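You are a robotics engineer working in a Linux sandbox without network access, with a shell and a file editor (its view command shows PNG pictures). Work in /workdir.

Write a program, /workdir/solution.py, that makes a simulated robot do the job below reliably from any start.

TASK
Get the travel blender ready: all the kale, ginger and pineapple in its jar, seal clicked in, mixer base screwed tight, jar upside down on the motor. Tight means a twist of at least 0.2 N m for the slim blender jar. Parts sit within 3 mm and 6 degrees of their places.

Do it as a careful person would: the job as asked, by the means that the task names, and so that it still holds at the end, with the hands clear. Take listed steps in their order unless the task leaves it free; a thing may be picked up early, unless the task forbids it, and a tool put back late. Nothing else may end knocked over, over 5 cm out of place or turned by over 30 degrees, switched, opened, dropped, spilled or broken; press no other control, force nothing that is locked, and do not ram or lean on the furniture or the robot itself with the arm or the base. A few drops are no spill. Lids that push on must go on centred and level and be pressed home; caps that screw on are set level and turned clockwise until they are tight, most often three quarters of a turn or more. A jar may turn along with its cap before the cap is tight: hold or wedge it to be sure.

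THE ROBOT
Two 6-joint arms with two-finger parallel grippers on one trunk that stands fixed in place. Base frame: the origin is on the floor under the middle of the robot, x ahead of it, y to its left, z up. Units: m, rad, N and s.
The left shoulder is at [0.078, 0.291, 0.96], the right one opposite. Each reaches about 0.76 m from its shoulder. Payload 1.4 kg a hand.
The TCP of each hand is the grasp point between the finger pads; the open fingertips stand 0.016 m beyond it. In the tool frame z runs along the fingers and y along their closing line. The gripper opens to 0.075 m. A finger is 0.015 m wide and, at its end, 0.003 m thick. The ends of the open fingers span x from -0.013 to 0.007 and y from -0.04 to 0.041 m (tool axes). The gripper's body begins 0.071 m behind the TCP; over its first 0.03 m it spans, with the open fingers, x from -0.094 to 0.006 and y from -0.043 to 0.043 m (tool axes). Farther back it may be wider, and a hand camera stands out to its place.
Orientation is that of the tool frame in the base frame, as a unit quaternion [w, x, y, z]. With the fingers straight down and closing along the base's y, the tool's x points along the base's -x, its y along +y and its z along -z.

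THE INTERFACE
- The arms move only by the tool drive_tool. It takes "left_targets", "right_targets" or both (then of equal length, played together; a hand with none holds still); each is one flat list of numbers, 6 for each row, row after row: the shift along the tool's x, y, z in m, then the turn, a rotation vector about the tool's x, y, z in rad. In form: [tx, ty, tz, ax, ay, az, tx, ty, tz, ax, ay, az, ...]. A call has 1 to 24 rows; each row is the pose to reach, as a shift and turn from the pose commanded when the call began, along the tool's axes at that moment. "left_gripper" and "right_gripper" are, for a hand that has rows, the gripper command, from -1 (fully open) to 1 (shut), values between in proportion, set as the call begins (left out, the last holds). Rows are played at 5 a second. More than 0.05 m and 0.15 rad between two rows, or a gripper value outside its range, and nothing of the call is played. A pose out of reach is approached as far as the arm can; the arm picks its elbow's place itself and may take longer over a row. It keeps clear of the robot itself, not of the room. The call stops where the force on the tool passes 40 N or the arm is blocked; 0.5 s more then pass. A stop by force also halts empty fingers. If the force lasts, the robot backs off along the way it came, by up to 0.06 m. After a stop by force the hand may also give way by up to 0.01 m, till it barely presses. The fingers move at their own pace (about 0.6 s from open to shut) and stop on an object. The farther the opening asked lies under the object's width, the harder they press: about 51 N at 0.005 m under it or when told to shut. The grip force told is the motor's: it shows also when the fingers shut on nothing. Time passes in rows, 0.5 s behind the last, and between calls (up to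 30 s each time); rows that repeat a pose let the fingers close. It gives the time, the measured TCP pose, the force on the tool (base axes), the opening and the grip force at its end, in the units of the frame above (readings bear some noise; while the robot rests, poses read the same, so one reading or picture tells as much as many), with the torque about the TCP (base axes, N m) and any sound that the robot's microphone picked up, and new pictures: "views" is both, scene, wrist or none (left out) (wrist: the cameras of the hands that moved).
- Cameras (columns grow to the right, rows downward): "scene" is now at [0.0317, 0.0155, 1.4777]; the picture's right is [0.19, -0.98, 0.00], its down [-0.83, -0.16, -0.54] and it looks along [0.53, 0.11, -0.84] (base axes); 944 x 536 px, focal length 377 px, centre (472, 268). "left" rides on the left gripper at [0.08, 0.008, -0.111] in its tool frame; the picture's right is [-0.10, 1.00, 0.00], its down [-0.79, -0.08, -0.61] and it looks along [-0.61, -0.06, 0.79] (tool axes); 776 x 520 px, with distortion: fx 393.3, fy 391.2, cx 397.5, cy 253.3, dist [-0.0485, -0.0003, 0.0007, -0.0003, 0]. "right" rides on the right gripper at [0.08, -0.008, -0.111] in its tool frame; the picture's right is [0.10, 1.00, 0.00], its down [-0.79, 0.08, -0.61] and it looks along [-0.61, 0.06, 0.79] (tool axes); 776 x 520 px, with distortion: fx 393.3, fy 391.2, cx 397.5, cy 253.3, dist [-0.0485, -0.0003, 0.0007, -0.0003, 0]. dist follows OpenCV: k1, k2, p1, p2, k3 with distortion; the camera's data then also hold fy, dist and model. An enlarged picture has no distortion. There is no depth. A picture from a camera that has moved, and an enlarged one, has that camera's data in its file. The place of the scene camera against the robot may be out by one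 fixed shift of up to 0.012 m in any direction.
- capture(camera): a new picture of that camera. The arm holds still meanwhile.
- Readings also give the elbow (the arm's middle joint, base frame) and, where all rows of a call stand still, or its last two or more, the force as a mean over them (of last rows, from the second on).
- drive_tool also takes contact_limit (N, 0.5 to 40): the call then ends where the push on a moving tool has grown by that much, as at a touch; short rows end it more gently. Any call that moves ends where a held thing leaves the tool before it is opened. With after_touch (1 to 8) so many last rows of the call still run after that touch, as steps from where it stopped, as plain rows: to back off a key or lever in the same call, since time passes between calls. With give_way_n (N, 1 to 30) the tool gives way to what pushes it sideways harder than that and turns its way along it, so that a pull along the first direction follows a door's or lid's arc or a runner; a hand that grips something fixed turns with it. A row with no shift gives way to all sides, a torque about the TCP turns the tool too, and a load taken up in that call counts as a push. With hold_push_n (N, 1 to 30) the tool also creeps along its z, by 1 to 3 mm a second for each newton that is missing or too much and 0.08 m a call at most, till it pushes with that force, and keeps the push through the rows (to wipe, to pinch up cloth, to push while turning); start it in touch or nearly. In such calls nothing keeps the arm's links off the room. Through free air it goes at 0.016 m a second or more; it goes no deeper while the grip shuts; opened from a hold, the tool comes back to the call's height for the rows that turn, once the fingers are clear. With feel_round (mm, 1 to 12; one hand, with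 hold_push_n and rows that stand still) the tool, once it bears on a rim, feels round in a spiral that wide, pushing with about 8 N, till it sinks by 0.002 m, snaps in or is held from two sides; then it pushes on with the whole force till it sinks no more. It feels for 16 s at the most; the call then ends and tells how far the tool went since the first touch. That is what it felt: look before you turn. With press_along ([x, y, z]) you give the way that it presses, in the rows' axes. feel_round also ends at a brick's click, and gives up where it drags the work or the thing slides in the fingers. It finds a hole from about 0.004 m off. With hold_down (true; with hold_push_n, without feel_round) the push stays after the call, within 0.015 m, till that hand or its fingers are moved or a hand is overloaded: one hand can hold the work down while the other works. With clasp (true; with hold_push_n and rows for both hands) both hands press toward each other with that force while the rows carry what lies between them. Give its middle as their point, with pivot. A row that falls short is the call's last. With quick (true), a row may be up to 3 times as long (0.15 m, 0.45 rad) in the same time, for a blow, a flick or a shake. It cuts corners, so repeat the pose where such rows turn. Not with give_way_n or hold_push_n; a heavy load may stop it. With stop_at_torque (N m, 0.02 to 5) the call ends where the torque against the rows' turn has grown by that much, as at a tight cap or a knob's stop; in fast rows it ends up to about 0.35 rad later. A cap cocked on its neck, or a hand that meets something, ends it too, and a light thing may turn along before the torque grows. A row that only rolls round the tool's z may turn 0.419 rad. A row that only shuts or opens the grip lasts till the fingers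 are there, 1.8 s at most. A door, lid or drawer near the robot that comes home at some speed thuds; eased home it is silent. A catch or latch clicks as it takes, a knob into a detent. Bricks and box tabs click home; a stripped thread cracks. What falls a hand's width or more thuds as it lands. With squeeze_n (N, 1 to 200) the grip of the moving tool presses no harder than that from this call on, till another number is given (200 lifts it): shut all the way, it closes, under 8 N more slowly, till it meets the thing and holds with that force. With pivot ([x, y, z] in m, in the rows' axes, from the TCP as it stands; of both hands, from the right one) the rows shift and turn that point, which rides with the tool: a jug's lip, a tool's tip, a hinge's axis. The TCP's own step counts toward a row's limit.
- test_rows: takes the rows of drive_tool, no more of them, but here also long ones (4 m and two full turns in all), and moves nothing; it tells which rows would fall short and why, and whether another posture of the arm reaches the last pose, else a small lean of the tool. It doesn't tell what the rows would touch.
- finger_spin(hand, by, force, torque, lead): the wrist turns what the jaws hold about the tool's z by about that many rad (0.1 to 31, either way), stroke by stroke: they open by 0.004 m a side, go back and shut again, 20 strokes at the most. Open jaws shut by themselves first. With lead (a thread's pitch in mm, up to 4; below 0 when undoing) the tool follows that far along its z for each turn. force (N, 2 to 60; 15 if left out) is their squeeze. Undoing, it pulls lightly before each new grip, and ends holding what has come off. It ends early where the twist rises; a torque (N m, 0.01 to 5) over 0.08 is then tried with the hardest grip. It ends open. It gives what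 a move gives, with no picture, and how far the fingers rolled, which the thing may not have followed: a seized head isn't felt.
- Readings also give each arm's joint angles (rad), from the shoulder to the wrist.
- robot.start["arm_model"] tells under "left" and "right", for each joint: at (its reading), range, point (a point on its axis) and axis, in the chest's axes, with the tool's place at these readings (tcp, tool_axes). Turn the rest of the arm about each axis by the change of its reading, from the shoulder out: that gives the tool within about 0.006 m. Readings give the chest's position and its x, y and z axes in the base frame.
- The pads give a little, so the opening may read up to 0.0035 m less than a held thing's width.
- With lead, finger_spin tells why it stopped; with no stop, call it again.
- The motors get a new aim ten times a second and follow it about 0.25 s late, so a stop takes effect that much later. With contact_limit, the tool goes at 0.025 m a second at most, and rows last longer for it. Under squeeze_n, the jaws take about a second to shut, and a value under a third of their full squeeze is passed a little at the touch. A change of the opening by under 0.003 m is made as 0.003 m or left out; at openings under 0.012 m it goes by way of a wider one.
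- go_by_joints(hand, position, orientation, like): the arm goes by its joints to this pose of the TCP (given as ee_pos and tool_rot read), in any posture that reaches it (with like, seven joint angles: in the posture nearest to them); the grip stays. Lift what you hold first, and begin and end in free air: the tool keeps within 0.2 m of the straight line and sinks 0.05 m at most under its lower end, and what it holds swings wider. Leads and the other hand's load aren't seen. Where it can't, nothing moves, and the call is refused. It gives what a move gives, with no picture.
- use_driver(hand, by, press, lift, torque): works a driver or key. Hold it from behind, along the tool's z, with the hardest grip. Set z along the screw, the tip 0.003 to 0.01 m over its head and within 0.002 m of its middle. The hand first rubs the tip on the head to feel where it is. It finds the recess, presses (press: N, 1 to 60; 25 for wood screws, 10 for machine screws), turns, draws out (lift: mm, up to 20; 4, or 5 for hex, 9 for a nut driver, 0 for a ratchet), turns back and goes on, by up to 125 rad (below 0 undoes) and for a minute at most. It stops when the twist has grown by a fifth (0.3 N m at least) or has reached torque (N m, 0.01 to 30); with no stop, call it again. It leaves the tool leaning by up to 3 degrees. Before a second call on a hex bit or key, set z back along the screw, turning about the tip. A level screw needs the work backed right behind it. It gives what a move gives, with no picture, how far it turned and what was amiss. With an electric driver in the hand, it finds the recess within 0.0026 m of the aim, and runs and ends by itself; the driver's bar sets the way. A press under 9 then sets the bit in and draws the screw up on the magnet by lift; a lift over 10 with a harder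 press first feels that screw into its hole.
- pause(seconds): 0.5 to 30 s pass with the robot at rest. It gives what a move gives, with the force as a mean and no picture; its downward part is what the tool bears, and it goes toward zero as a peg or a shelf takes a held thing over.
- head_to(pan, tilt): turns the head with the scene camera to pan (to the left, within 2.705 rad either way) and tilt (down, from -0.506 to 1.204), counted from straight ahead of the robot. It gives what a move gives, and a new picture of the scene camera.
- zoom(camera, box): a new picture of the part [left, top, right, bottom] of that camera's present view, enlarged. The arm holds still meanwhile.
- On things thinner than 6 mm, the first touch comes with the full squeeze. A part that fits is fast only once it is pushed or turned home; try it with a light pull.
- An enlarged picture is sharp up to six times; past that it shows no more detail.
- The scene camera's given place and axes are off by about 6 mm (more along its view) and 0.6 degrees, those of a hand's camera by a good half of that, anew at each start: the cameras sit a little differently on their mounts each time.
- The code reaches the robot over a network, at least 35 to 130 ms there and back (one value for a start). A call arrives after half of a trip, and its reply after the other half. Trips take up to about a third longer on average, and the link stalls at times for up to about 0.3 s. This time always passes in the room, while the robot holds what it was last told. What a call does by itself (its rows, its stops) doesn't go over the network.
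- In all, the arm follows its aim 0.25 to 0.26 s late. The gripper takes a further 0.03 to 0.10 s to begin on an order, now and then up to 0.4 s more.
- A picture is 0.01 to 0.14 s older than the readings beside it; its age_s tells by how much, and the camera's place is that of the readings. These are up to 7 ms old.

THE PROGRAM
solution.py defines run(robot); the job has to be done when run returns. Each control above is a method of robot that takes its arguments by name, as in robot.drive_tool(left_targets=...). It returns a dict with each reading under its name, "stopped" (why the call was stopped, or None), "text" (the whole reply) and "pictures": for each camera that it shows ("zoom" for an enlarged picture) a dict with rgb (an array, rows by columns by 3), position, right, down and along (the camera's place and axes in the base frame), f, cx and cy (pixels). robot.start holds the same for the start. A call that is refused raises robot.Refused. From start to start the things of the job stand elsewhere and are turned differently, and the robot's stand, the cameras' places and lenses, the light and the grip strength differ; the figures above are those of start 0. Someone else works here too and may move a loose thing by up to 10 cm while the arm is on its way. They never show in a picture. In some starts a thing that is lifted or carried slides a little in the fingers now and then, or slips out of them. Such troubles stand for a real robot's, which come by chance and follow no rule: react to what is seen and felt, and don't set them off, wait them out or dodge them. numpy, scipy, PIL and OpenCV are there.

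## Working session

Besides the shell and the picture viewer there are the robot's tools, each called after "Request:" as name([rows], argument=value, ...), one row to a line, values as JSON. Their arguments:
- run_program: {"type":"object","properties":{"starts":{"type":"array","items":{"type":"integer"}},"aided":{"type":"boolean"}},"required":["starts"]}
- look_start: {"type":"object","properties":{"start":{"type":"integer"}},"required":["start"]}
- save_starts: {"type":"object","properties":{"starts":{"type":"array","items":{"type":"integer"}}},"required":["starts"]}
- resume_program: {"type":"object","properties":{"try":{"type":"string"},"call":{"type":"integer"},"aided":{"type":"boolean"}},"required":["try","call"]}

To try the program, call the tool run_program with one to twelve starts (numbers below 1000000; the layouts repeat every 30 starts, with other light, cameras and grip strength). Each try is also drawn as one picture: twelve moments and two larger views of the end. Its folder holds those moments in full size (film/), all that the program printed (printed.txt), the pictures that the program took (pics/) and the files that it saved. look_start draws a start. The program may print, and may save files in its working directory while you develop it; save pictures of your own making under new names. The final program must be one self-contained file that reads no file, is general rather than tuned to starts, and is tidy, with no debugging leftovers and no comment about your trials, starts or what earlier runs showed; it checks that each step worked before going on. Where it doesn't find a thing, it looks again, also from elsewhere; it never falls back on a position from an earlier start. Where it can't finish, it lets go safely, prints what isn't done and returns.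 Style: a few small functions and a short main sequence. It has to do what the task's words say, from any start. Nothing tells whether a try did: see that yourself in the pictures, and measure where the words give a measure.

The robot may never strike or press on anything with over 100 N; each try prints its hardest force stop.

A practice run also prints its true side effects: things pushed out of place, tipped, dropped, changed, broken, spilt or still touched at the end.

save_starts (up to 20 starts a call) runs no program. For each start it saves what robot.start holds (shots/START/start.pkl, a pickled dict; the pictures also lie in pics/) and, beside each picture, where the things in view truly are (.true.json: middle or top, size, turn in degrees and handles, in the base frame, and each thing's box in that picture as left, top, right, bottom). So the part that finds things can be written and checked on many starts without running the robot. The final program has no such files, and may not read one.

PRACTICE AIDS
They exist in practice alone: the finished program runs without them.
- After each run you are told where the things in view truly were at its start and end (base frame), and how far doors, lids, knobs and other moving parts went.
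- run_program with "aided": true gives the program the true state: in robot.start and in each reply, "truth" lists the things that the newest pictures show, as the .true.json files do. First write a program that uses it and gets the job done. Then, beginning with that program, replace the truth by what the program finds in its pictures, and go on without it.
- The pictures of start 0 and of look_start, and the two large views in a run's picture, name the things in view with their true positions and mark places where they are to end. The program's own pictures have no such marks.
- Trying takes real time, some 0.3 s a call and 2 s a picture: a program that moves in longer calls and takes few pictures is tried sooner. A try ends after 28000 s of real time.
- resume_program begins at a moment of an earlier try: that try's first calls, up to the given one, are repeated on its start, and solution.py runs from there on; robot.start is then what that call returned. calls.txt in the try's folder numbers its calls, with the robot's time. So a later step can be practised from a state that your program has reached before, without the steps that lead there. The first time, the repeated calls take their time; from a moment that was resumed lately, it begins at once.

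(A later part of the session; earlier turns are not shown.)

View /workdir/runs/049_start181/sheet0.png

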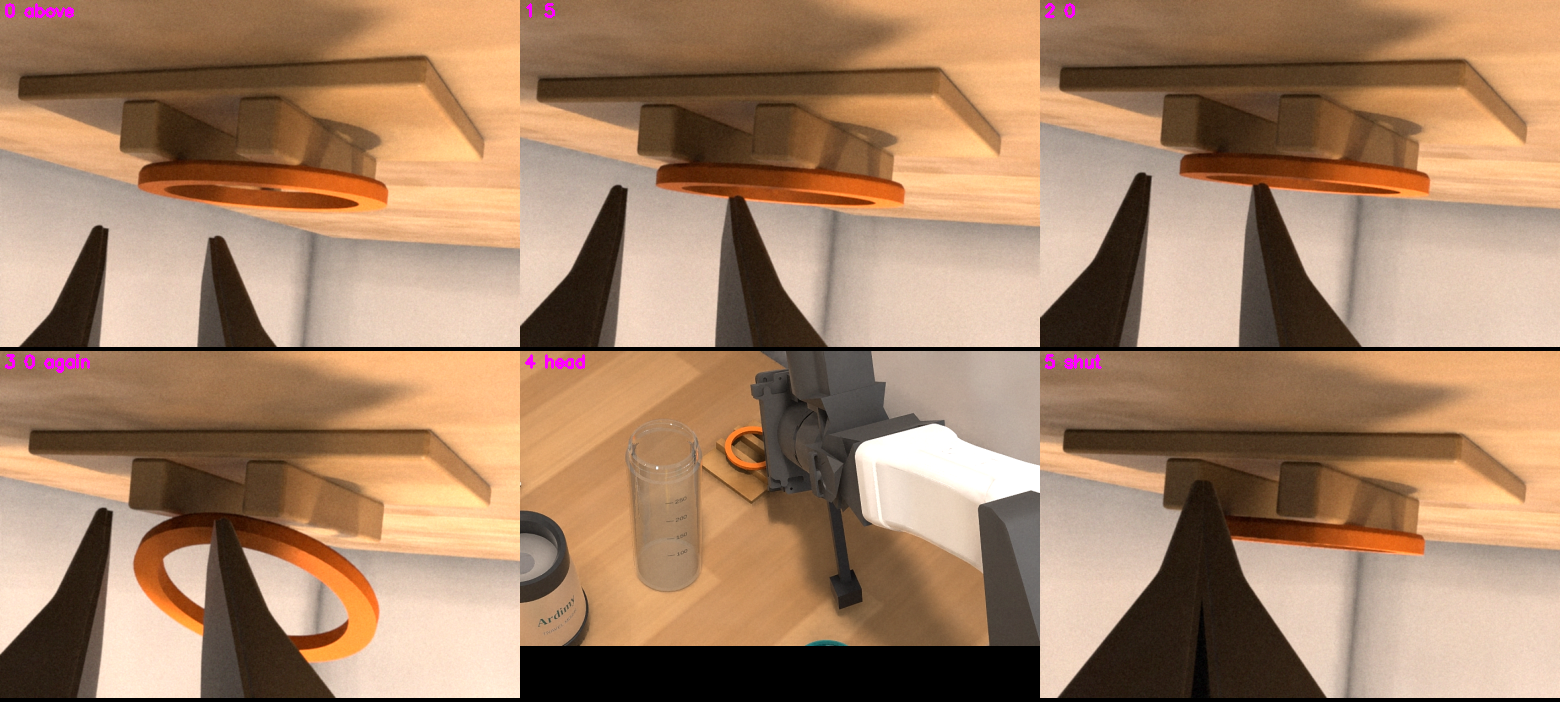

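```bash
cd /workdir/dev && wc -l p*.py && cat p1_geometry.py p6_motion.py
```

```text
  136 p1_geometry.py
   96 p2_views.py
   94 p3_outlines.py
  107 p4_room.py
  135 p5_calibration.py
  214 p6_motion.py
  224 p7_looking.py
  238 p8_handling.py
  330 p9_steps.py
 1574 total
"""Gets the travel blender ready: food in the jar, seal clicked in, base screwed on, jar on the motor.

The head camera maps the grain of the table. Every picture of a hand camera is matched to that map,
which calibrates both arms and all three cameras; the things are then measured by their outlines.
"""
from collections import namedtuple
from contextlib import suppress
from functools import partial
from itertools import product

import cv2
import numpy as np
from scipy.ndimage import uniform_filter1d
from scipy.spatial.transform import Rotation

# ---------------------------------------------------------------- geometry and the arms' kinematics

UP = np.array([0.0, 0.0, 1.0])
SIDE = {"left": 1.0, "right": -1.0}
OTHER = {"left": "right", "right": "left"}
UPPER_ARM, FOREARM, FOREARM_BEND, WRIST_LINK = 0.264, 0.2522, 0.2402, 0.0739
WRIST_IN_TOOL = np.array([-0.0441, 0.0, -0.1663])
LOW = np.array([-2.583, -1.536, 0.035, -1.536, 0.035, -2.059])
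HIGH = np.array([3.019, 2.059, 3.054, 1.536, 3.107, 2.059])
PARK = np.array([0.0, -0.9, 2.0, 0.2, np.pi / 2, 0.0])
FULL_OPENING = 0.075
RANDOM = np.random.default_rng(0)


class Failed(Exception):
    """A step did not work."""


def norm(v):
    return np.linalg.norm(v, axis=-1)


def unit(v):
    return v / norm(v)[..., None]


def vector(x, y, z):
    return np.stack(np.broadcast_arrays(x, y, z), -1).astype(float)


def rot(v):
    v = np.array(v, float)
    return Rotation.from_rotvec(v.reshape(-1, 3)).as_matrix().reshape(v.shape[:-1] + (3, 3))


def rotvec(R):
    return Rotation.from_matrix(R.reshape(-1, 3, 3).copy()).as_rotvec().reshape(R.shape[:-2] + (3,))


def pose(R=np.eye(3), p=(0, 0, 0)):
    T = np.zeros(np.broadcast_shapes(R.shape[:-2], np.shape(p)[:-1]) + (4, 4))
    T[..., :3, :3], T[..., :3, 3], T[..., 3, 3] = R, p, 1
    return T


def shift(x=0.0, y=0.0, z=0.0):
    return pose(p=vector(x, y, z))


def twist(x, about=np.zeros(3)):
    """The pose that turns by x[:3] about a point and shifts by x[3:]."""
    R = rot(x[..., :3])
    return pose(R, about - R @ about + x[..., 3:])


def spin(angle):
    return pose(rot(vector(0, 0, angle)))


def nudge(T, x):
    """T turned about its own origin by x[:3] and shifted by x[3:], both in the base's axes."""
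    return pose(rot(x[..., :3]) @ T[..., :3, :3], T[..., :3, 3] + x[..., 3:])


def offset(A, B):
    """The nudge that takes B to A."""
    return np.concatenate([rotvec(A[..., :3, :3] @ np.swapaxes(B[..., :3, :3], -1, -2)), A[..., :3, 3] - B[..., :3, 3]], -1)


def bearing(v):
    return np.arctan2(v[..., 1], v[..., 0])


def apply(T, points):
    return np.asarray(points) @ np.swapaxes(T[..., :3, :3], -1, -2) + (T[:3, 3] if T.ndim == 2 else T[..., None, :3, 3])


inv = np.linalg.inv


def upside_down(height):
    return pose(rot([np.pi, 0, 0]), [0, 0, height])


def aim(heading, slant, roll=0.0):
    """Tool axes with the fingers `slant` from straight down toward `heading`, rolled about themselves."""
    return rot(vector(0, 0, heading)) @ rot(vector(0, np.pi - slant, 0)) @ rot(vector(0, 0, roll))


def between(A, B, count):
    """`count` evenly spaced poses on the straight way from A to B, ending with B."""
    return nudge(A, np.linspace(0, offset(B, A), count + 1)[1:])


def chain(hand, q):
    """The poses of the upper arm, the forearm, the wrist link and the tool at the joint angles q."""
    s, q = SIDE[hand], np.moveaxis(q, -1, 0)
    upper = pose(rot(vector(0, 0, -s * q[0])), [0.06, 0.3 * s, 0.96]) @ pose(rot(vector(0, q[1], 0)), [0.02, 0, 0])
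    fore = upper @ pose(rot(vector(0, q[2] - FOREARM_BEND, 0)), [0, 0, UPPER_ARM])
    wrist = fore @ pose(rot(vector(0, q[3] + FOREARM_BEND, 0)), [0, 0, FOREARM])
    swing = rot(vector(s * (np.pi / 2 - q[4]), 0, 0)) @ rot(vector(0, 0, -s * q[5]))
    return upper, fore, wrist, wrist @ pose(swing, [0, 0, WRIST_LINK]) @ pose(p=-WRIST_IN_TOOL)


def joints(hand, T):
    """The joint angles for tool poses, and the elbow's margin to full stretch (below 0: out of reach)."""
    s = SIDE[hand]
    wrist = T[..., :3, 3] + T[..., :3, :3] @ WRIST_IN_TOOL - [0.06, 0.3 * s, 0.96]
    heading = bearing(wrist)
    R = rot(vector(0, 0, -heading)) @ T[..., :3, :3]
    pitch = (np.arctan2(R[..., 0, 2], R[..., 2, 2]) + 1) % (2 * np.pi) - 1
    swing = np.arcsin(np.clip(R[..., 1, 2], -1, 1))
    roll = np.arctan2(R[..., 1, 0], R[..., 1, 1])
    x = norm(wrist[..., :2]) - 0.02 - WRIST_LINK * np.sin(pitch)
    z = wrist[..., 2] - WRIST_LINK * np.cos(pitch)
    cosine = (x * x + z * z - UPPER_ARM ** 2 - FOREARM ** 2) / (2 * UPPER_ARM * FOREARM)
    bend = np.arccos(np.clip(cosine, -1, 1))
    lift = np.arctan2(x, z) - np.arctan2(FOREARM * np.sin(bend), UPPER_ARM + FOREARM * np.cos(bend))
    elbow = bend + FOREARM_BEND
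    return np.stack([-s * heading, lift, elbow, pitch - lift - elbow, np.pi / 2 + s * swing, -s * roll], -1), 2 * (0.985 - cosine)

# ---------------------------------------------------------------- moving without touching anything

# Spheres (x, y, z, radius) round a finger, from its pad outward, and round the hand and the links of the arm.
FINGER = np.array([[0.003, 0.002, 0.0135, 0.0025], [-0.003, 0.002, 0.0135, 0.0025], [-0.002, 0.003, 0.002, 0.007], [-0.001, 0.005, -0.013, 0.007],
                   [-0.013, 0.004, -0.013, 0.007], [-0.004, 0.008, -0.028, 0.01], [-0.022, 0.007, -0.028, 0.01], [-0.006, 0.014, -0.045, 0.013],
                   [-0.034, 0.012, -0.045, 0.013], [-0.006, 0.012, -0.063, 0.013], [-0.006, 0.032, -0.063, 0.013], [-0.035, 0.03, -0.063, 0.015],
                   [-0.056, 0.012, -0.061, 0.014], [-0.056, 0.03, -0.063, 0.014], [-0.078, 0.008, -0.065, 0.013], [-0.078, 0.028, -0.065, 0.013]])
PALM = np.array([[x, y, -0.082, 0.018] for x in (-0.01, -0.044, -0.078) for y in (-0.03, 0, 0.03)]
                + [[-0.078, 0, -0.1, 0.024], [-0.044, 0, -0.11, 0.037], [-0.044, 0, -0.14, 0.037], [0.01, 0, -0.121, 0.013],
                   [0.035, 0, -0.121, 0.013], [0.06, 0, -0.121, 0.013], [0.086, 0, -0.119, 0.021]])
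LINKS = (np.array([[0, 0, z, 0.05] for z in (0.1, 0.18, 0.264)]),
         np.array([[0, 0, z, 0.048] for z in (0.06, 0.12, 0.18, 0.252)]),
         np.array([[0, 0, 0.035, 0.042], [0, 0, 0.074, 0.045], [-0.04, 0, 0.074, 0.045], [-0.075, 0, 0.074, 0.043]]))
PLATFORM = box(np.eye(4), (-0.3, -0.43, 0.76), (0.162, 0.43, 0.875))
FOOD = {"kale": 3, "pineapple": 3, "ginger": 1}
SIZES = {"kale": (0.016, BITE), "ginger": (0.015, BITE), "pineapple": (0.016, BITE), "ring": (RING_R, RING_H), "rest": (0.052, REST),
         "base": (BASE_R, BASE_H), "jar": (JAR_R, JAR_H), "motor": (0.044, MOTOR_H), "blender": (JAR_R, BLENDER_H)}


class Thing:
    """Something to handle, with the pose of the middle of its foot: in the base frame or, while it is held, in the tool's."""

    def __init__(self, kind, T):
        self.kind, self.T, (self.radius, self.height) = kind, T, SIZES[kind]

    @property
    def at(self):
        return self.T[:3, 3]

    @property
    def middle(self):
        return apply(self.T, self.height / 2 * UP)

    @property
    def upright(self):
        return self.T[2, 2] > 0.9

    @property
    def lies(self):
        return abs(self.T[2, 2]) < 0.9

    def box(self):
        return box(self.T, (-self.radius, -self.radius, 0), (self.radius, self.radius, self.height), self.radius)

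    def spheres(self):
        r = min(self.height / 2, 0.012)
        points = lathe(*[(max(self.radius - r, 0), z) for z in np.linspace(r, self.height - r, int(self.height / 0.03) + 1)])[::8]
        return np.c_[apply(self.T, points), np.full(len(points), r)]


def steps_along(hand, path, pace):
    """Postures along a path of postures, so close together that each can be a row."""
    steps = []
    for a, b in zip(path, path[1:]):
        moves = chain(hand, np.linspace(a, b, 9))[-1]
        size = 8 * (norm(offset(moves[1:], moves[:-1]).reshape(-1, 2, 3)) / [0.13, 0.04]).max()
        steps += list(np.linspace(a, b, int(max(size, abs(b - a).max() / 0.18) / pace) + 2)[1:])
    return steps


class Rig:
    """The robot, with its calibration and what it knows of the things round it."""

    def __init__(self, robot):
        self.robot, self.state = robot, dict(robot.start)
        mounts = {hand: inv(chain(hand, self.q(hand))[-1]) @ camera_pose(robot.start["pictures"][hand]) for hand in SIDE}
        self.calibration = Calibration(None, mounts)
        self.room, self.head, self.lens, self.wood, self.heard = None, None, None, {}, ""
        self.things, self.doubted, self.upset, self.held = [], [], set(), dict.fromkeys(SIDE)
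        self.expected = {"motor": 1, "jar": 1, "base": 1, "ring": 1, **FOOD}

    def do(self, control, **arguments):
        try:
            reply = getattr(self.robot, control)(**arguments)
        except self.robot.Refused as refusal:
            raise Failed(f"{control} was refused: {refusal}") from refusal
        self.state.update(reply)
        self.heard += str(reply.get("heard", ""))
        return reply

    def all(self, *kinds):
        return [thing for thing in self.things if thing.kind in kinds]

    def the(self, *kinds):
        return self.all(*kinds)[0]

    def q(self, hand):
        return np.delete(self.state[hand + "_joint angles"], 2)

    def tool(self, hand):
        return self.calibration.links(hand, self.q(hand))[-1]

    def carried(self, hand):
        """The held thing as it lies in the base frame."""
        return Thing(self.held[hand].kind, self.tool(hand) @ self.held[hand].T)

    def opening(self, hand):
        return self.state[hand + "_opening"]

    def holds(self, hand):
        return self.held[hand] is not None and self.opening(hand) > GRIPS[self.held[hand].kind].width / 2

    def spheres(self, hand, q, opening=None, ignore=()):
        """The centres and radii of the spheres round an arm and its load at the postures q."""
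        finger = FINGER + [0, (self.opening(hand) if opening is None else opening) / 2, 0, 0]
        load = [self.held[hand].spheres()] if self.held[hand] not in (None, *ignore) else []
        parts = [*LINKS, np.concatenate([PALM, finger, finger * [1, -1, 1, 1], *load])]
        centres = [apply(T, part[:, :3]) for T, part in zip(self.calibration.links(hand, q), parts)]
        return np.concatenate(centres, -2), np.concatenate(parts)[:, 3]

    def gaps(self, hand, q, opening=None, ignore=(), other=None):
        """How far each sphere keeps from everything, with the other arm where it is or at `other`; and the radii."""
        points, radii = self.spheres(hand, q, opening, ignore)
        boxes = [self.room.table, self.room.board, PLATFORM, *self.room.boxes] + [t.box() for t in self.things if t not in ignore]
        others, sizes = self.spheres(OTHER[hand], self.q(OTHER[hand]) if other is None else other, None, ignore)
        squares = norm(points)[..., None] ** 2 + norm(others)[..., None, :] ** 2 - 2 * points @ np.swapaxes(others, -1, -2)
        return np.min([box_distance(points, *b) for b in boxes] + [(np.sqrt(abs(squares)) - sizes).min(-1)], 0) - radii, radii

    def clearance(self, hand, q):
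        return self.gaps(hand, q)[0].min(-1)

    def ease(self, hand, poses):
        """How far the joints keep from their limits at all the poses in each column: 1 at best, below 0 out of reach."""
        return np.minimum(self.calibration.joints(hand, np.array(poses))[1].min(0) / 0.2, 1)

    def comfort(self, hand, poses, opening=None, ignore=(), other=PARK, limit=1.0):
        """Like `ease`, but also counts the room round the arm. Only some hundred of the likeliest columns are rated."""
        score = np.minimum(self.ease(hand, poses), limit)
        tried = np.argsort(-score - RANDOM.uniform(0, 0.5 * np.clip(score.max(), 0, 1), len(score)))[:250]
        rated, other = np.full(len(score), -99.0), np.broadcast_to(other, (len(score), 6))[tried]
        for stage in poses:
            gaps, radii = self.gaps(hand, self.calibration.joints(hand, stage[tried])[0], opening, ignore, other)
            score[tried] = np.minimum(score[tried], (gaps / np.minimum(0.7 * radii, 0.02)).min(-1))
        rated[tried] = score[tried]
        return rated

    def route(self, hand, goal):
        """A short, free path of postures to the goal."""
        start = self.q(hand)
        needed = np.minimum(self.clearance(hand, np.array([start, goal])), 0.018) - 0.003

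        def is_free(a, b):
            q = np.linspace(a, b, int(abs(b - a).max() / 0.025) + 2)
            rising = [least + 0.04 * norm(q - end) for least, end in zip(needed, (start, goal))]
            return all(self.clearance(hand, q) > np.minimum(0.015, np.minimum(*rising)))

        if is_free(start, goal):
            return [goal]
        swerve = RANDOM.normal(size=(400, 6)) * RANDOM.uniform(0.05, 0.6, (400, 1)) * [1, 1, 1, 0.2, 0.2, 0.2]
        swerve[:, 3] -= swerve[:, 1] + swerve[:, 2]
        stops = np.clip(start + RANDOM.uniform(-0.2, 1.2, (400, 1)).clip(0, 1) * (goal - start) + swerve, LOW, HIGH)
        stops = stops[self.clearance(hand, stops) > 0.02]
        firsts, lasts = [], []
        for stop in sorted(stops, key=lambda q: norm(q - start) + norm(q - goal))[:120]:
            first, last = is_free(start, stop), is_free(stop, goal)
            firsts, lasts = firsts + [stop] * first, lasts + [stop] * last
            pairs = [(stop, b) for b in lasts[-6:] if first] + [(a, stop) for a in firsts[-6:] if last]
            for a, b in sorted(pairs, key=lambda pair: norm(pair[0] - pair[1])):
                if is_free(a, b):
                    return [a, goal] if a is b else [a, b, goal]
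        raise Failed(f"there is no free way for the {hand} arm")

    def rows(self, hand, poses, opening=None, **options):
        """One call of drive_tool, with the poses given in the tool's own frame."""
        options[hand + "_targets"] = np.c_[poses[:, :3, 3], rotvec(poses[:, :3, :3])].ravel().tolist()
        if opening is not None:
            options[hand + "_gripper"] = float(np.clip(1 - 2 * opening / FULL_OPENING, -1, 1))
        reply = self.do("drive_tool", **options)
        if "left the tool" in str(reply["stopped"]):
            self.held[hand] = None
            raise Failed(f"the {hand} hand lost its hold")
        return reply

    def follow(self, hand, path, pace=1.0, **options):
        """Drives through the postures; fails where the arm is stopped."""
        while len(path):
            steps = steps_along(hand, [self.q(hand), *path], pace)
            reply = self.rows(hand, inv(chain(hand, self.q(hand))[-1]) @ chain(hand, np.array(steps[:24]))[-1], **options)
            if reply["stopped"]:
                raise Failed(f"the {hand} arm was stopped: {reply['stopped']}")
            path, pace = steps[24:], 1.1

    def travel(self, hand, goal, opening=None):
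        """Moves on a free path to a posture or a pose of the tool."""
        if opening is not None and abs(opening - self.opening(hand)) > 0.003:
            self.grip(hand, opening)
        self.follow(hand, self.route(hand, goal if goal.ndim == 1 else self.calibration.joints(hand, goal)[0]))

    def line(self, hand, A, B):
        """The postures on the straight way from A to B."""
        q, margin = self.calibration.joints(hand, between(A, B, int((norm(offset(B, A).reshape(2, 3)) / [0.1, 0.02]).max()) + 1))
        if margin.min() < -0.03:
            raise Failed(f"the {hand} arm cannot reach")
        return q

    def move(self, hand, T, pace=1.0, within=None, **options):
        """Moves the tool straight to T and, if asked, corrects until it is within so many metres of it (in all, or along x, y and z)."""
        self.follow(hand, self.line(hand, self.tool(hand), T), pace, **options)
        for share in (1, 0.7, 0.6, 0.5, 0.5) if within else ():
            miss = offset(T, self.tool(hand))
            if norm(miss / np.r_[[10 * np.max(within)] * 3, np.broadcast_to(within, 3)]) > 1:
                self.follow(hand, self.line(hand, self.tool(hand), nudge(self.tool(hand), share * miss)))

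    def press(self, hand, force):
        """Lowers the tool till it bears down with that force and sinks no more."""
        for _ in range(5):
            before = self.tool(hand)
            self.rows(hand, np.tile(np.eye(4), (12, 1, 1)), hold_push_n=force, press_along=(-before[2, :3]).tolist())
            if before[2, 3] - self.tool(hand)[2, 3] < 0.005:
                break

    def grip(self, hand, opening, force=200):
        self.rows(hand, np.eye(4)[None], opening, squeeze_n=force)
        return self.opening(hand)
```

```bash
cd /workdir/dev && cat p8_handling.py
```

```text
# ---------------------------------------------------------------- taking, setting down and handing over

BACK, LIFT = shift(z=-0.06), shift(z=0.04)
ANY_TURN, WORK_AREA = (-np.pi, np.pi), ((0.2, 0.55), (-0.35, 0.35))
Grip = namedtuple("Grip", "slants heights rolls depth opening squeeze width")
GRIPS = {"ring": Grip((0.1, 1.1), (0.0014, 0.0014), (-0.6, 0.6), 0.0127, 0.019, 12, 0.004),
         "base": Grip((0, 1.0), (0.02, 0.022), (0, 0), 0.006, FULL_OPENING, 30, 0.059),
         "jar": Grip((0.7, 1.6), (0.06, 0.12), (0, 0), 0.006, FULL_OPENING, 40, 0.059),
         "blender": Grip((0.7, 1.6), (0.075, 0.12), (0, 0), 0.006, FULL_OPENING, 45, 0.059),
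         **dict.fromkeys(FOOD, Grip((0, 1.0), (0.0115, 0.015), (-1.8, 1.8), 0.009, 0.044, 4.5, 0.022))}


def choose(rate, *ranges):
    """Tries values within the ranges at random, then round the best ones. Gives what `rate` tells of the best: its score comes first."""
    low, high = np.transpose(ranges)
    tries = RANDOM.uniform(low, high, (2000 * len(ranges), len(ranges)))
    for spread in (0.07, 0.03, 0.012, 0.005, 0):
        results = rate(*tries.T)
        order = np.argsort(-results[0])
        if results[0].max() > 0.9 or results[0].max() < -60 * spread:
            break
        tries = np.r_[tries[order[:8]], tries[order[:8].repeat(24)] + spread * (high - low) * RANDOM.normal(size=(192, len(ranges)))].clip(low, high)
    return [result[order[0]] for result in results]


def either_hand(rate, *ranges):
    """Like `choose`, for the hand that does it best, which is given right after the score."""
    (score, *results), hand = max(((choose(partial(rate, hand), *ranges), hand) for hand in SIDE), key=lambda found: found[0][0])
    return score, hand, *results


def insist(choice, what):
    if choice[0] <= 0:
        raise Failed(f"there is no room to {what}")
    return choice[1:]


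def ways_to_hold(thing):
    grip = GRIPS[thing.kind]
    return (ANY_TURN, grip.slants, grip.heights, grip.rolls) if thing.upright else (ANY_TURN, (0, np.pi), grip.heights, (-1, 1))


def hold(kind, heading, slant, height, roll):
    """Poses of the tool round a thing, in its own frame, and how well each is liked (below 0: the palm would touch it)."""
    T = pose(aim(heading, slant, roll if kind in FOOD else np.pi * (roll > 0.5)), vector(0, 0, height)) @ shift(z=-GRIPS[kind].depth)
    liking = 1 - 0.15 * (slant - GRIPS[kind].slants[0]) * (kind != "jar") - 0.6 * abs(T[:, 2, 1])
    if kind == "pineapple":
        liking -= 0.5 * np.sin(2 * bearing(T[:, :3, 1])) ** 2
    if kind == "ring":
        wall = spin(heading + roll + np.sign(roll) * np.pi / 2)[:, :3, 0] * (RING_R + RING_HOLE) / 2
        T, liking = shift(*wall.T) @ shift(z=0.0066 * np.sin(slant)) @ T, liking - abs(roll)
    room = box_distance(apply(T, PALM[:, :3]), *Thing(kind, np.eye(4)).box()) - PALM[:, 3]
    return T, liking.clip(0.1) * np.sign(room.min(-1) - 0.004)


def reach(rig, hand, thing, liking, *places):
    """How well the hand can come to the grasps and lift the thing there, and can see a small thing before it takes it."""
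    stages = [stage for G in places for stage in (G, G @ BACK, LIFT @ G)]
    if thing.height < 0.03:
        liking = liking * np.where(in_sight(rig, (stages[1] @ rig.calibration.mounts[hand])[:, :3, 3], thing.at), 1, 0.2)
    return rig.comfort(hand, stages, GRIPS[thing.kind].opening, [thing], limit=np.sign(liking)) * abs(liking)


def best_grasp(rig, hand, thing):
    def rate(*way):
        H, liking = hold(thing.kind, *way)
        return reach(rig, hand, thing, liking, thing.T @ H), thing.T @ H

    return choose(rate, *ways_to_hold(thing))


def close_on(rig, hand, thing, G):
    """Goes the last of the way to the grasp G and shuts the fingers on the thing; gives its pose in the tool's frame."""
    grip, flat = GRIPS[thing.kind], thing.kind == "ring"
    rig.move(hand, G @ shift(z=-0.006), 0.6, within=0.002)
    for _ in range(3):
        rig.move(hand, G, 0.4, within=(0.003, 0.003, 0.0008) if flat else 0.001)
        grasped = inv(rig.tool(hand)) @ thing.T
        a = (rig.tool(hand)[:3, 3] - G[:3, 3]) * 1000
        fits = abs(rig.grip(hand, 0, grip.squeeze) - grip.width) < min(0.007, grip.width / 3)
        print("closed", thing.kind, a.round(1), ((rig.tool(hand)[:3, 3] - G[:3, 3]) * 1000).round(1), rig.opening(hand))
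        shallow = flat and rig.tool(hand)[2, 3] - G[2, 3] > 0.0013
        if fits and not shallow:
            grasped[1, 3] = (inv(G) @ thing.T)[1, 3]
            return grasped
        rig.grip(hand, grip.opening)
        if not shallow:
            break
    rig.move(hand, G @ BACK, 0.6)
    raise Failed(f"the fingers did not close on the {thing.kind}")


def grasp(rig, hand, thing, G):
    """Goes to a standing thing, looks at it once more and takes hold of it."""
    park(rig, OTHER[hand])
    rig.travel(hand, G @ BACK, GRIPS[thing.kind].opening)
    G = confirm(rig, hand, thing) @ G
    rig.upset.add(thing.kind)
    rig.held[hand], thing.T = thing, close_on(rig, hand, thing, G)
    rig.things.remove(thing)


def take(rig, hand, thing, G):
    grasp(rig, hand, thing, G)
    rig.move(hand, LIFT @ rig.tool(hand), 0.6)


def let_go(rig, hand, way=BACK):
    """Opens the fingers and draws them back."""
    thing, rig.held[hand] = rig.held[hand], None
    rig.grip(hand, GRIPS[thing.kind].opening)
    rig.move(hand, rig.tool(hand) @ way, 0.6)


def leave(rig, hand):
    """Lets go of a thing that stands on the table."""
    rig.things.append(rig.carried(hand))
    if rig.carried(hand).upright:
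        rig.upset.discard(rig.held[hand].kind)
    let_go(rig, hand)


def set_down(rig, hand, G):
    rig.travel(hand, LIFT @ G)
    rig.press(hand, 4)
    print("set down", (rig.tool(hand)[:3, 3] - G[:3, 3]) * 1000)
    leave(rig, hand)


def footing(rig, thing, x, y):
    """The places on the table or the board, and how well the thing can stand at each: level, with room round it, in reach of both hands."""
    spots = rig.room.surface(vector(x, y, 0))
    room = np.min([box_distance(spots, *b) for b in rig.room.boxes + [t.box() for t in rig.things if t is not thing]], 0)
    far = norm(vector(x - 0.06, abs(y) + 0.3, 0))
    return spots, np.min([(rig.room.flat_round(spots) - 0.033) / 0.008, (room - 0.04) / 0.05, 0.75 + room, (0.66 - far) / 0.03], 0)


def relocate(rig, thing, spot):
    """Moves a thing to another place on the table."""
    def rate(hand, turn, *way):
        H, liking = hold(thing.kind, *way)
        here, there = thing.T @ H, shift(*spot) @ spin(turn) @ H
        return reach(rig, hand, thing, liking, here, there), here, there

    hand, here, there = insist(either_hand(rate, ANY_TURN, *ways_to_hold(thing)), f"move the {thing.kind}")
    take(rig, hand, thing, here)
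    set_down(rig, hand, there)


def put_down(rig, hand):
    """Stands a held thing on a free place, upright if that can be done."""
    def rate(way_up, x, y, turn):
        spots, limit = footing(rig, thing, x, y)
        G = shift(*(spots + 0.004 * UP).T) @ spin(turn) @ way_up @ inv(thing.T)
        return rig.comfort(hand, [G, G @ BACK, LIFT @ G], GRIPS[thing.kind].opening, [thing], limit=limit), G

    thing, foot = rig.held[hand], rig.carried(hand).at
    if rig.carried(hand).upright and abs(foot - rig.room.surface(foot))[2] < 0.006:
        return leave(rig, hand)
    if thing.kind in ("base", "blender"):
        check_hold(rig, hand)
    choice = choose(partial(rate, np.eye(4)), *WORK_AREA, ANY_TURN)
    if choice[0] <= 0 and thing.kind != "jar":
        choice = choose(partial(rate, upside_down(thing.height)), *WORK_AREA, ANY_TURN)
    set_down(rig, hand, *insist(choice, f"put the {thing.kind} down"))


def draw_back(rig, hand):
    """Takes an empty hand out of whatever it is near, and parks it."""
    if rig.state[hand + "_finger_force"] > 2:
        rig.grip(hand, rig.opening(hand) + 0.016)
    back = rig.tool(hand) @ shift(z=-0.04)
    if rig.clearance(hand, rig.q(hand)) < 0.01 and rig.ease(hand, [back]) > 0:
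        rig.move(hand, back, 0.6)
    park(rig, hand)


def free_hands(rig):
    """Parks the empty hands and puts down what is still held."""
    rig.do("pause", seconds=1)
    for hand in SIDE:
        if not rig.holds(hand):
            rig.held[hand] = None
            draw_back(rig, hand)
    for hand in SIDE:
        if rig.held[hand]:
            put_down(rig, hand)


def offer(rig, giver, new_hold):
    """Holds a thing out, low over the table, for the other hand. Gives that hand's hold, turned about the thing's axis to suit."""
    taker, thing = OTHER[giver], rig.held[giver]

    def rate(x, y, z, heading, slant, roll, turn):
        takes = pose(aim(-SIDE[taker] * heading, slant, roll), vector(x, y, z))
        gives = takes @ inv(thing.T @ spin(turn) @ new_hold)
        comfort = rig.comfort(giver, [gives, gives @ BACK], FULL_OPENING, limit=rig.ease(taker, [takes, takes @ BACK]))
        comfort = rig.comfort(taker, [takes, takes @ BACK], FULL_OPENING, [thing], rig.calibration.joints(giver, gives)[0], comfort)
        parallel = abs(np.sum(takes[:, :3, 1] * gives[:, :3, 1], 1))
        return comfort * (1.84 - z - 0.3 * (parallel if thing.kind == "base" else 1 - parallel)), gives, spin(turn) @ new_hold

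    choice = choose(rate, (0.3, 0.48), (-0.12, 0.12), (0.84, 1.05), (0.3, 2.0), (0.2, 1.8), (-1.7, 1.7), ANY_TURN)
    gives, turned_hold = insist(choice, f"hand the {thing.kind} over")
    rig.travel(giver, gives)
    return turned_hold


def hand_over(rig, giver, new_hold):
    """The other hand takes the held thing, with a hold given in the thing's frame."""
    taker = OTHER[giver]
    for _ in range(3):
        new_hold = offer(rig, giver, new_hold)
        if check_hold(rig, giver) < 0.012:
            break
    rig.travel(taker, rig.carried(giver).T @ new_hold @ BACK, FULL_OPENING)
    check_hold(rig, giver, taker)
    offered = rig.carried(giver)
    rig.move(taker, offered.T @ new_hold @ BACK, 0.6)
    rig.held[taker] = Thing(offered.kind, close_on(rig, taker, offered, offered.T @ new_hold))
    let_go(rig, giver)
    park(rig, giver)


def fetch(rig, hand, thing, new_hold):
    """Gets a thing into the hand with that hold: directly if it can, else by way of the other hand."""
    def rate(turn):
        G = thing.T @ spin(turn) @ new_hold
        return reach(rig, hand, thing, np.ones(len(G)), G), G

    score, G = choose(rate, ANY_TURN)
    if score > 0.3:
        return take(rig, hand, thing, G)
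    if best_grasp(rig, OTHER[hand], thing)[0] < 0.3:
        take(rig, hand, thing, *insist(best_grasp(rig, hand, thing), f"take the {thing.kind}"))
        put_down(rig, hand)
        thing = rig.the(thing.kind)
    take(rig, OTHER[hand], thing, *insist(best_grasp(rig, OTHER[hand], thing), f"take the {thing.kind}"))
    hand_over(rig, OTHER[hand], new_hold)
```

```bash
cd /workdir/dev && cat p9_steps.py
```

```text
# ---------------------------------------------------------------- the food

BASE_HOLD = shift(z=0.008)
ON_JAR = upside_down(BLENDER_H)
STEADYING = ANY_TURN, *GRIPS["blender"][:3]
STROKE = 1.6


def best_drop(rig, hand):
    """The pose of the tool that holds a piece just over the jar's mouth."""
    def rate(heading, slant, height):
        G = shift(*rig.the("jar").at) @ hold("kale", heading, slant, JAR_H + height, 0)[0]
        return rig.comfort(hand, [G, LIFT @ G], GRIPS["kale"].opening) * (1.2 - 15 * height - 0.15 * slant), G

    return choose(rate, ANY_TURN, (0, 0.9), (0.012, 0.022))


def screwing(rig, spots, limit, holder, turn, *way):
    """The comfort of screwing at the spots, the grasps that hold the jar and the poses at which the other hand's strokes begin."""
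    H, liking = hold("blender", *way)
    holds, firsts = shift(*spots.T) @ H, shift(*spots.T) @ spin(turn) @ ON_JAR @ BASE_HOLD
    strokes = [firsts @ spin(angle) for angle in np.linspace(0, STROKE, 4)] + [LIFT @ firsts, LIFT @ firsts @ spin(STROKE)]
    ignore = [*rig.all("jar", "blender", "base", *FOOD), *rig.held.values()]
    limit = np.minimum(np.minimum(limit, np.sign(liking)), rig.ease(OTHER[holder], strokes))
    comfort = rig.comfort(holder, [holds, holds @ BACK], FULL_OPENING, ignore, limit=limit)
    return rig.comfort(OTHER[holder], strokes, FULL_OPENING, ignore, rig.calibration.joints(holder, holds)[0], comfort), holds, firsts


def best_screwing(rig, jar):
    return either_hand(partial(screwing, rig, jar.at, float(jar.upright)), ANY_TURN, *STEADYING)


def bring_jar(rig, jar, away_from=()):
    """Stands the jar where both hands can work at it."""
    def rate(holder, x, y, *rest):
        spots, limit = footing(rig, jar, x, y)
        limit = np.min([limit] + [norm(spots - other.at) / 0.2 - 0.4 for other in away_from], 0)
        return screwing(rig, spots, limit, holder, *rest)[0], spots

    relocate(rig, jar, insist(either_hand(rate, *WORK_AREA, ANY_TURN, *STEADYING), "stand the jar")[1])
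    survey(rig)


def next_piece(rig):
    """A piece of food that is easy to take or else the easiest, with the grasp and the hand for it."""
    choices = []
    for hand, piece in sorted(product(SIDE, rig.all(*FOOD)), key=lambda pair: norm(pair[1].at - [0.1, 0.3 * SIDE[pair[0]], TABLE])):
        choices.append((*best_grasp(rig, hand, piece), hand, piece))
        if choices[-1][0] > 0.8:
            break
    return max(choices, key=lambda choice: choice[0])


def put_in(rig, G, hand, piece):
    """Drops a piece of food into the jar."""
    jar = rig.the("jar")
    (drop,) = insist(best_drop(rig, hand), "reach over the jar")
    rig.expected[piece.kind] = len(rig.all(piece.kind))
    take(rig, hand, piece, G)
    try:
        rig.travel(hand, LIFT @ drop)
        drop = confirm(rig, hand, jar) @ drop
        rig.move(hand, drop, 0.6, within=0.0012)
        let_go(rig, hand, inv(drop) @ LIFT @ drop)
    finally:
        let_go_over_jar = not rig.holds(hand) and norm((rig.tool(hand) - drop)[:2, 3]) < 0.06
        rig.expected[piece.kind] -= int(let_go_over_jar)


def look_for_strays(rig):
    """Looks round the jar for pieces that missed it, and keeps those that a hand can get at."""
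    spots = rig.room.surface(rig.room.spots())
    for _, view in zip(range(2), viewpoints(rig)):
        for kind, count in FOOD.items():
            sight(rig, view, kind, count, spots[norm(spots - rig.the("jar").at) < 0.2])
    for piece in rig.all(*FOOD):
        if max(best_grasp(rig, hand, piece)[0] for hand in SIDE) <= 0:
            print(f"Something like {piece.kind} lies out of reach beside the jar.")
            rig.things.remove(piece)


def fill_jar(rig):
    if min(best_screwing(rig, rig.the("jar"))[0], *(best_drop(rig, hand)[0] for hand in SIDE)) < 0.4:
        bring_jar(rig, rig.the("jar"))
    for _ in range(12):
        if not rig.all(*FOOD):
            look_for_strays(rig)
        if not rig.all(*FOOD):
            return
        score, G, hand, piece = next_piece(rig)
        if score > 0:
            put_in(rig, G, hand, piece)
        elif norm(piece.at - rig.the("jar").at) < 0.15:
            bring_jar(rig, rig.the("jar"), rig.all(*FOOD))
        else:
            rig.doubted.append(piece)
            raise Failed(f"the {piece.kind} is out of reach")
    raise Failed("food is left on the table")

# ---------------------------------------------------------------- the seal


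def over_base(at, heading, slant, height, behind=0.0):
    """The pose of the tool with the lowest corners of the fingertips so high over the rim of a base that stands there."""
    return shift(*(at + BASE_H * UP).T) @ spin(heading) @ pose(aim(0, slant), vector(-behind, 0, height)) @ shift(x=-0.005 * (slant > 0), z=-0.016)


def sealing(rig, at, limit, hand, heading, side):
    """How well the hand can sweep over the rim in two directions and press into the bore; and these directions."""
    across = heading + np.sign(side) * np.pi / 2
    stages = [over_base(at, way, 0, height) for way in (heading, across) for height in (0, 0.04)] + [over_base(at, heading, 0.22, -0.014, 0.007)]
    return rig.comfort(hand, stages, 0.07, rig.all("base"), limit=limit), heading, across


def best_sealing(rig, base):
    return either_hand(partial(sealing, rig, base.at, float(base.upright)), ANY_TURN, (-1, 1))


def bring_base(rig, base):
    """Stands the base where the seal can be pressed in."""
    def rate(hand, x, y, *rest):
        spots, limit = footing(rig, base, x, y)
        return sealing(rig, spots, limit, hand, *rest)[0], spots

    relocate(rig, base, insist(either_hand(rate, *WORK_AREA, ANY_TURN, (-1, 1)), "stand the base")[1])
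    survey(rig)


def lay_seal(rig):
    """Takes the ring by its wall and lets it go on the rim of the base."""
    ring, base = rig.the("ring"), rig.the("base")

    def rate(hand, turn, heading, slant, height, roll):
        (H, liking), (settled, _) = hold("ring", heading, slant, height, roll), hold("ring", heading, slant, height, roll * 1e-6)
        here, there = ring.T @ H, shift(*base.at) @ shift(z=BASE_H + 0.0025) @ spin(turn) @ settled
        return rig.comfort(hand, [here, here @ BACK, there, LIFT @ there], GRIPS["ring"].opening, [ring, base, *rig.all("rest")]) * liking, here, there

    hand, here, there = insist(either_hand(rate, ANY_TURN, *ways_to_hold(ring)), "move the ring")
    grasp(rig, hand, ring, here)
    rig.expected["ring"] = 0
    there = shift(z=base.at[2] + BASE_H + 0.0025 - (there @ ring.T)[2, 3]) @ there
    rig.move(hand, rig.tool(hand) @ shift(z=-0.04), 0.6)
    rig.travel(hand, LIFT @ there)
    confirm(rig, hand, base)
    check_hold(rig, hand)
    G = shift(*(base.at - (there @ ring.T)[:3, 3])[:2]) @ there
    rig.move(hand, shift(z=0.006) @ G, 0.5, within=0.001)
    rig.move(hand, G, 0.4, within=0.001)
    rig.held[hand] = None
    rig.grip(hand, 0.014)
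    rig.move(hand, LIFT @ G, 0.5)


def sweep_rim(rig, hand, base, heading):
    """Shuts the fingers just over the rim, so that a ring that hangs on it drops in."""
    rig.move(hand, over_base(base.at, heading, 0, 0.02), opening=0.072)
    for height in np.arange(-0.0025, 0.008, 0.0015):
        rig.move(hand, over_base(base.at, heading, 0, height), 0.5, within=0.0008)
        passed = rig.grip(hand, 0.049, 5) < 0.056
        rig.grip(hand, 0.068)
        if passed:
            break
    rig.move(hand, over_base(base.at, heading, 0, 0.025))


def press_seal(rig):
    """Centres the ring and presses it down the bore, with a fingertip on either side, till it clicks."""
    base = rig.the("base")
    hand, heading, across = insist(best_sealing(rig, base), "press the seal in")
    park(rig, OTHER[hand])
    rig.travel(hand, over_base(base.at, across, 0, 0.04))
    confirm(rig, hand, base)
    if not shows_ring(look(rig, hand), base):
        rig.expected["ring"] = 1
        raise Failed("the ring is not on the base")
    sweep_rim(rig, hand, base, across)
    sweep_rim(rig, hand, base, heading)
    rig.move(hand, over_base(base.at, heading, 0.22, 0.03, 0.007), opening=0.041)
    confirm(rig, hand, base)
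    rig.move(hand, over_base(base.at, heading, 0.22, 0.002, 0.007), 0.5, within=0.0007)
    for force in (10, 16, 22):
        if "snap" not in rig.heard:
            rig.press(hand, force)
    pressed = rig.tool(hand)
    rig.move(hand, shift(z=0.055) @ pressed, 0.5)
    if not measure(rig, [look(rig, hand)], base)[0]:
        rig.move(hand, shift(z=0.004) @ pressed, 0.4)
        rig.grip(hand, 0.038)
        rig.move(hand, shift(z=0.055) @ pressed, 0.5)


def fit_seal(rig):
    if "snap" not in rig.heard:
        if best_sealing(rig, rig.the("base"))[0] < 0.4:
            bring_base(rig, rig.the("base"))
        if rig.all("ring"):
            lay_seal(rig)
        press_seal(rig)
    if "snap" not in rig.heard:
        raise Failed("the seal did not click")

# ---------------------------------------------------------------- the base and the motor


def seat(rig, hand, goal, depth):
    """Lowers a held thing into a socket of that depth, to the goal but for a turn. From the rim it lifts, looks and tries again."""
    thing = rig.held[hand]
    for miss in range(4):
        check_hold(rig, hand)
        G = shift(*RANDOM.normal(0, 0.001 * miss, 2)) @ goal @ spin(bearing((inv(goal) @ rig.carried(hand).T)[:3, 0])) @ inv(thing.T)
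        rig.move(hand, shift(z=depth + 0.008) @ G, 0.5, within=0.0008)
        rig.press(hand, 5)
        short = rig.tool(hand)[2, 3] - G[2, 3]
        print("seat", (rig.tool(hand)[:3, 3] - G[:3, 3]) * 1000)
        if short < 0.6 * depth:
            return
        thing.T = inv(rig.tool(hand)) @ shift(z=depth - short) @ rig.carried(hand).T
        rig.move(hand, shift(z=0.015) @ rig.tool(hand), 0.5)
    raise Failed(f"the {thing.kind} did not go home")


def is_tight(rig, hand):
    """Twists on in small steps, till both wrists feel twice the twist that is asked for."""
    for _ in range(3):
        reply = rig.rows(hand, spin([0.05] * 3))
        print("twist", reply[hand + "_wrist_torque"], reply[OTHER[hand] + "_wrist_torque"])
        if min(reply[hand + "_wrist_torque"][2], -reply[OTHER[hand] + "_wrist_torque"][2]) > 0.45:
            return True
    return False


def stroke(rig, hand, axis=np.eye(4), **options):
    """Turns the base clockwise as far as the wrist goes, and lets go of it. It is tight if it resists right from a fresh grip."""
    before = rig.tool(hand)
    q = rig.calibration.joints(hand, before @ axis @ spin(np.linspace(0, STROKE, 21)[1:]) @ inv(axis))[0]
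    stopped = rig.rows(hand, inv(chain(hand, rig.q(hand))[-1]) @ chain(hand, q)[-1], stop_at_torque=0.35, **options)["stopped"]
    print("stroke", -offset(rig.tool(hand), before)[2], stopped)
    tight = stopped and abs(offset(rig.tool(hand), before)[2]) < STROKE / 2 and is_tight(rig, hand)
    rig.grip(hand, FULL_OPENING)
    rig.move(hand, shift(z=0.032) @ rig.tool(hand))
    return tight


def set_base_on(rig, hand):
    """Sets the base level on the jar that the other hand holds, and starts its thread. From then on the two are one thing."""
    base, jar = rig.held[hand], rig.held[OTHER[hand]]
    seat(rig, hand, shift(*rig.carried(OTHER[hand]).at) @ ON_JAR, 0.012)
    rig.held = {hand: None, OTHER[hand]: Thing("blender", jar.T)}
    rig.expected = {"motor": 1, "blender": 1}
    rig.upset.add("blender")
    stroke(rig, hand, base.T, hold_push_n=4)


def screw_base(rig):
    """One hand holds the jar on the table while the other turns the base, stroke by stroke."""
    if best_screwing(rig, rig.the("jar", "blender"))[0] < 0.2:
        bring_jar(rig, rig.the("jar", "blender"))
    for base in rig.all("base"):
        if base.lies:
            bring_base(rig, base)
    jar = rig.the("jar", "blender")
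    spot, (holder, steady, first) = jar.at, insist(best_screwing(rig, jar), "screw the base on")
    turner = OTHER[holder]
    if rig.all("base"):
        fetch(rig, turner, rig.the("base"), BASE_HOLD)
    grasp(rig, holder, jar, steady)
    G = shift(*(rig.carried(holder).at - spot)[:2]) @ first
    rig.travel(turner, shift(z=0.045) @ G)
    if rig.held[turner]:
        set_base_on(rig, turner)
    for _ in range(10):
        G = shift(*(rig.carried(holder).at - spot)[:2]) @ first
        rig.move(turner, shift(z=0.03) @ G, within=0.002, opening=FULL_OPENING)
        rig.move(turner, G, 0.6, within=0.0015)
        rig.grip(turner, 0, GRIPS["base"].squeeze)
        if stroke(rig, turner):
            park(rig, turner)
            return leave(rig, holder)
    raise Failed("the base did not come tight")


def mount(rig):
    """Hands the jar over so that it is held by its foot, and lowers its base into the motor."""
    blender, motor = rig.the("blender"), rig.the("motor")
    goal = shift(*motor.at) @ shift(z=MOTOR_H - WELL_DEPTH) @ ON_JAR

    def rate(hand, heading, slant):
        H = pose(aim(heading, slant - np.pi), vector(0, 0, 0.022)) @ shift(z=-0.002)
        G = goal @ H
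        return rig.comfort(hand, [G, G @ BACK, shift(z=0.06) @ G], FULL_OPENING, [blender]) * (1 - 0.2 * abs(slant - 0.4)), G, H

    hand, G, new_hold = insist(either_hand(rate, ANY_TURN, (0, 1.2)), "reach over the motor")
    fetch(rig, hand, blender, new_hold)
    rig.travel(hand, shift(z=0.06) @ G)
    goal = confirm(rig, hand, motor) @ goal
    seat(rig, hand, goal, WELL_DEPTH)
    let_go(rig, hand)
    rig.things.append(Thing("blender", goal))
    park(rig)
    if not measure(rig, [close_up(rig, rig.the("blender"))], rig.the("blender"))[0]:
        raise Failed("the jar does not stand on the motor")

# ---------------------------------------------------------------- the job


def attempt(rig, step):
    """Does a step, beginning anew with free hands and a fresh look whenever something goes wrong."""
    for _ in range(8):
        try:
            if step is not calibrate:
                free_hands(rig)
                survey(rig)
            step(rig)
            return True
        except Failed as failure:
            print(f"Trying again, since {failure}.")
    return False


def run(robot):
    rig = Rig(robot)
    steps = [(calibrate, "finding the table"), (fill_jar, "filling the jar"), (fit_seal, "clicking the seal in"),
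             (screw_base, "screwing the base tight"), (mount, "setting the jar on the motor")]
    while steps and attempt(rig, steps[0][0]):
        steps.pop(0)
    if steps:
        print("Not done: " + ", ".join(name for _, name in steps) + ".")
        if rig.room:
            with suppress(Failed):
                free_hands(rig)
```

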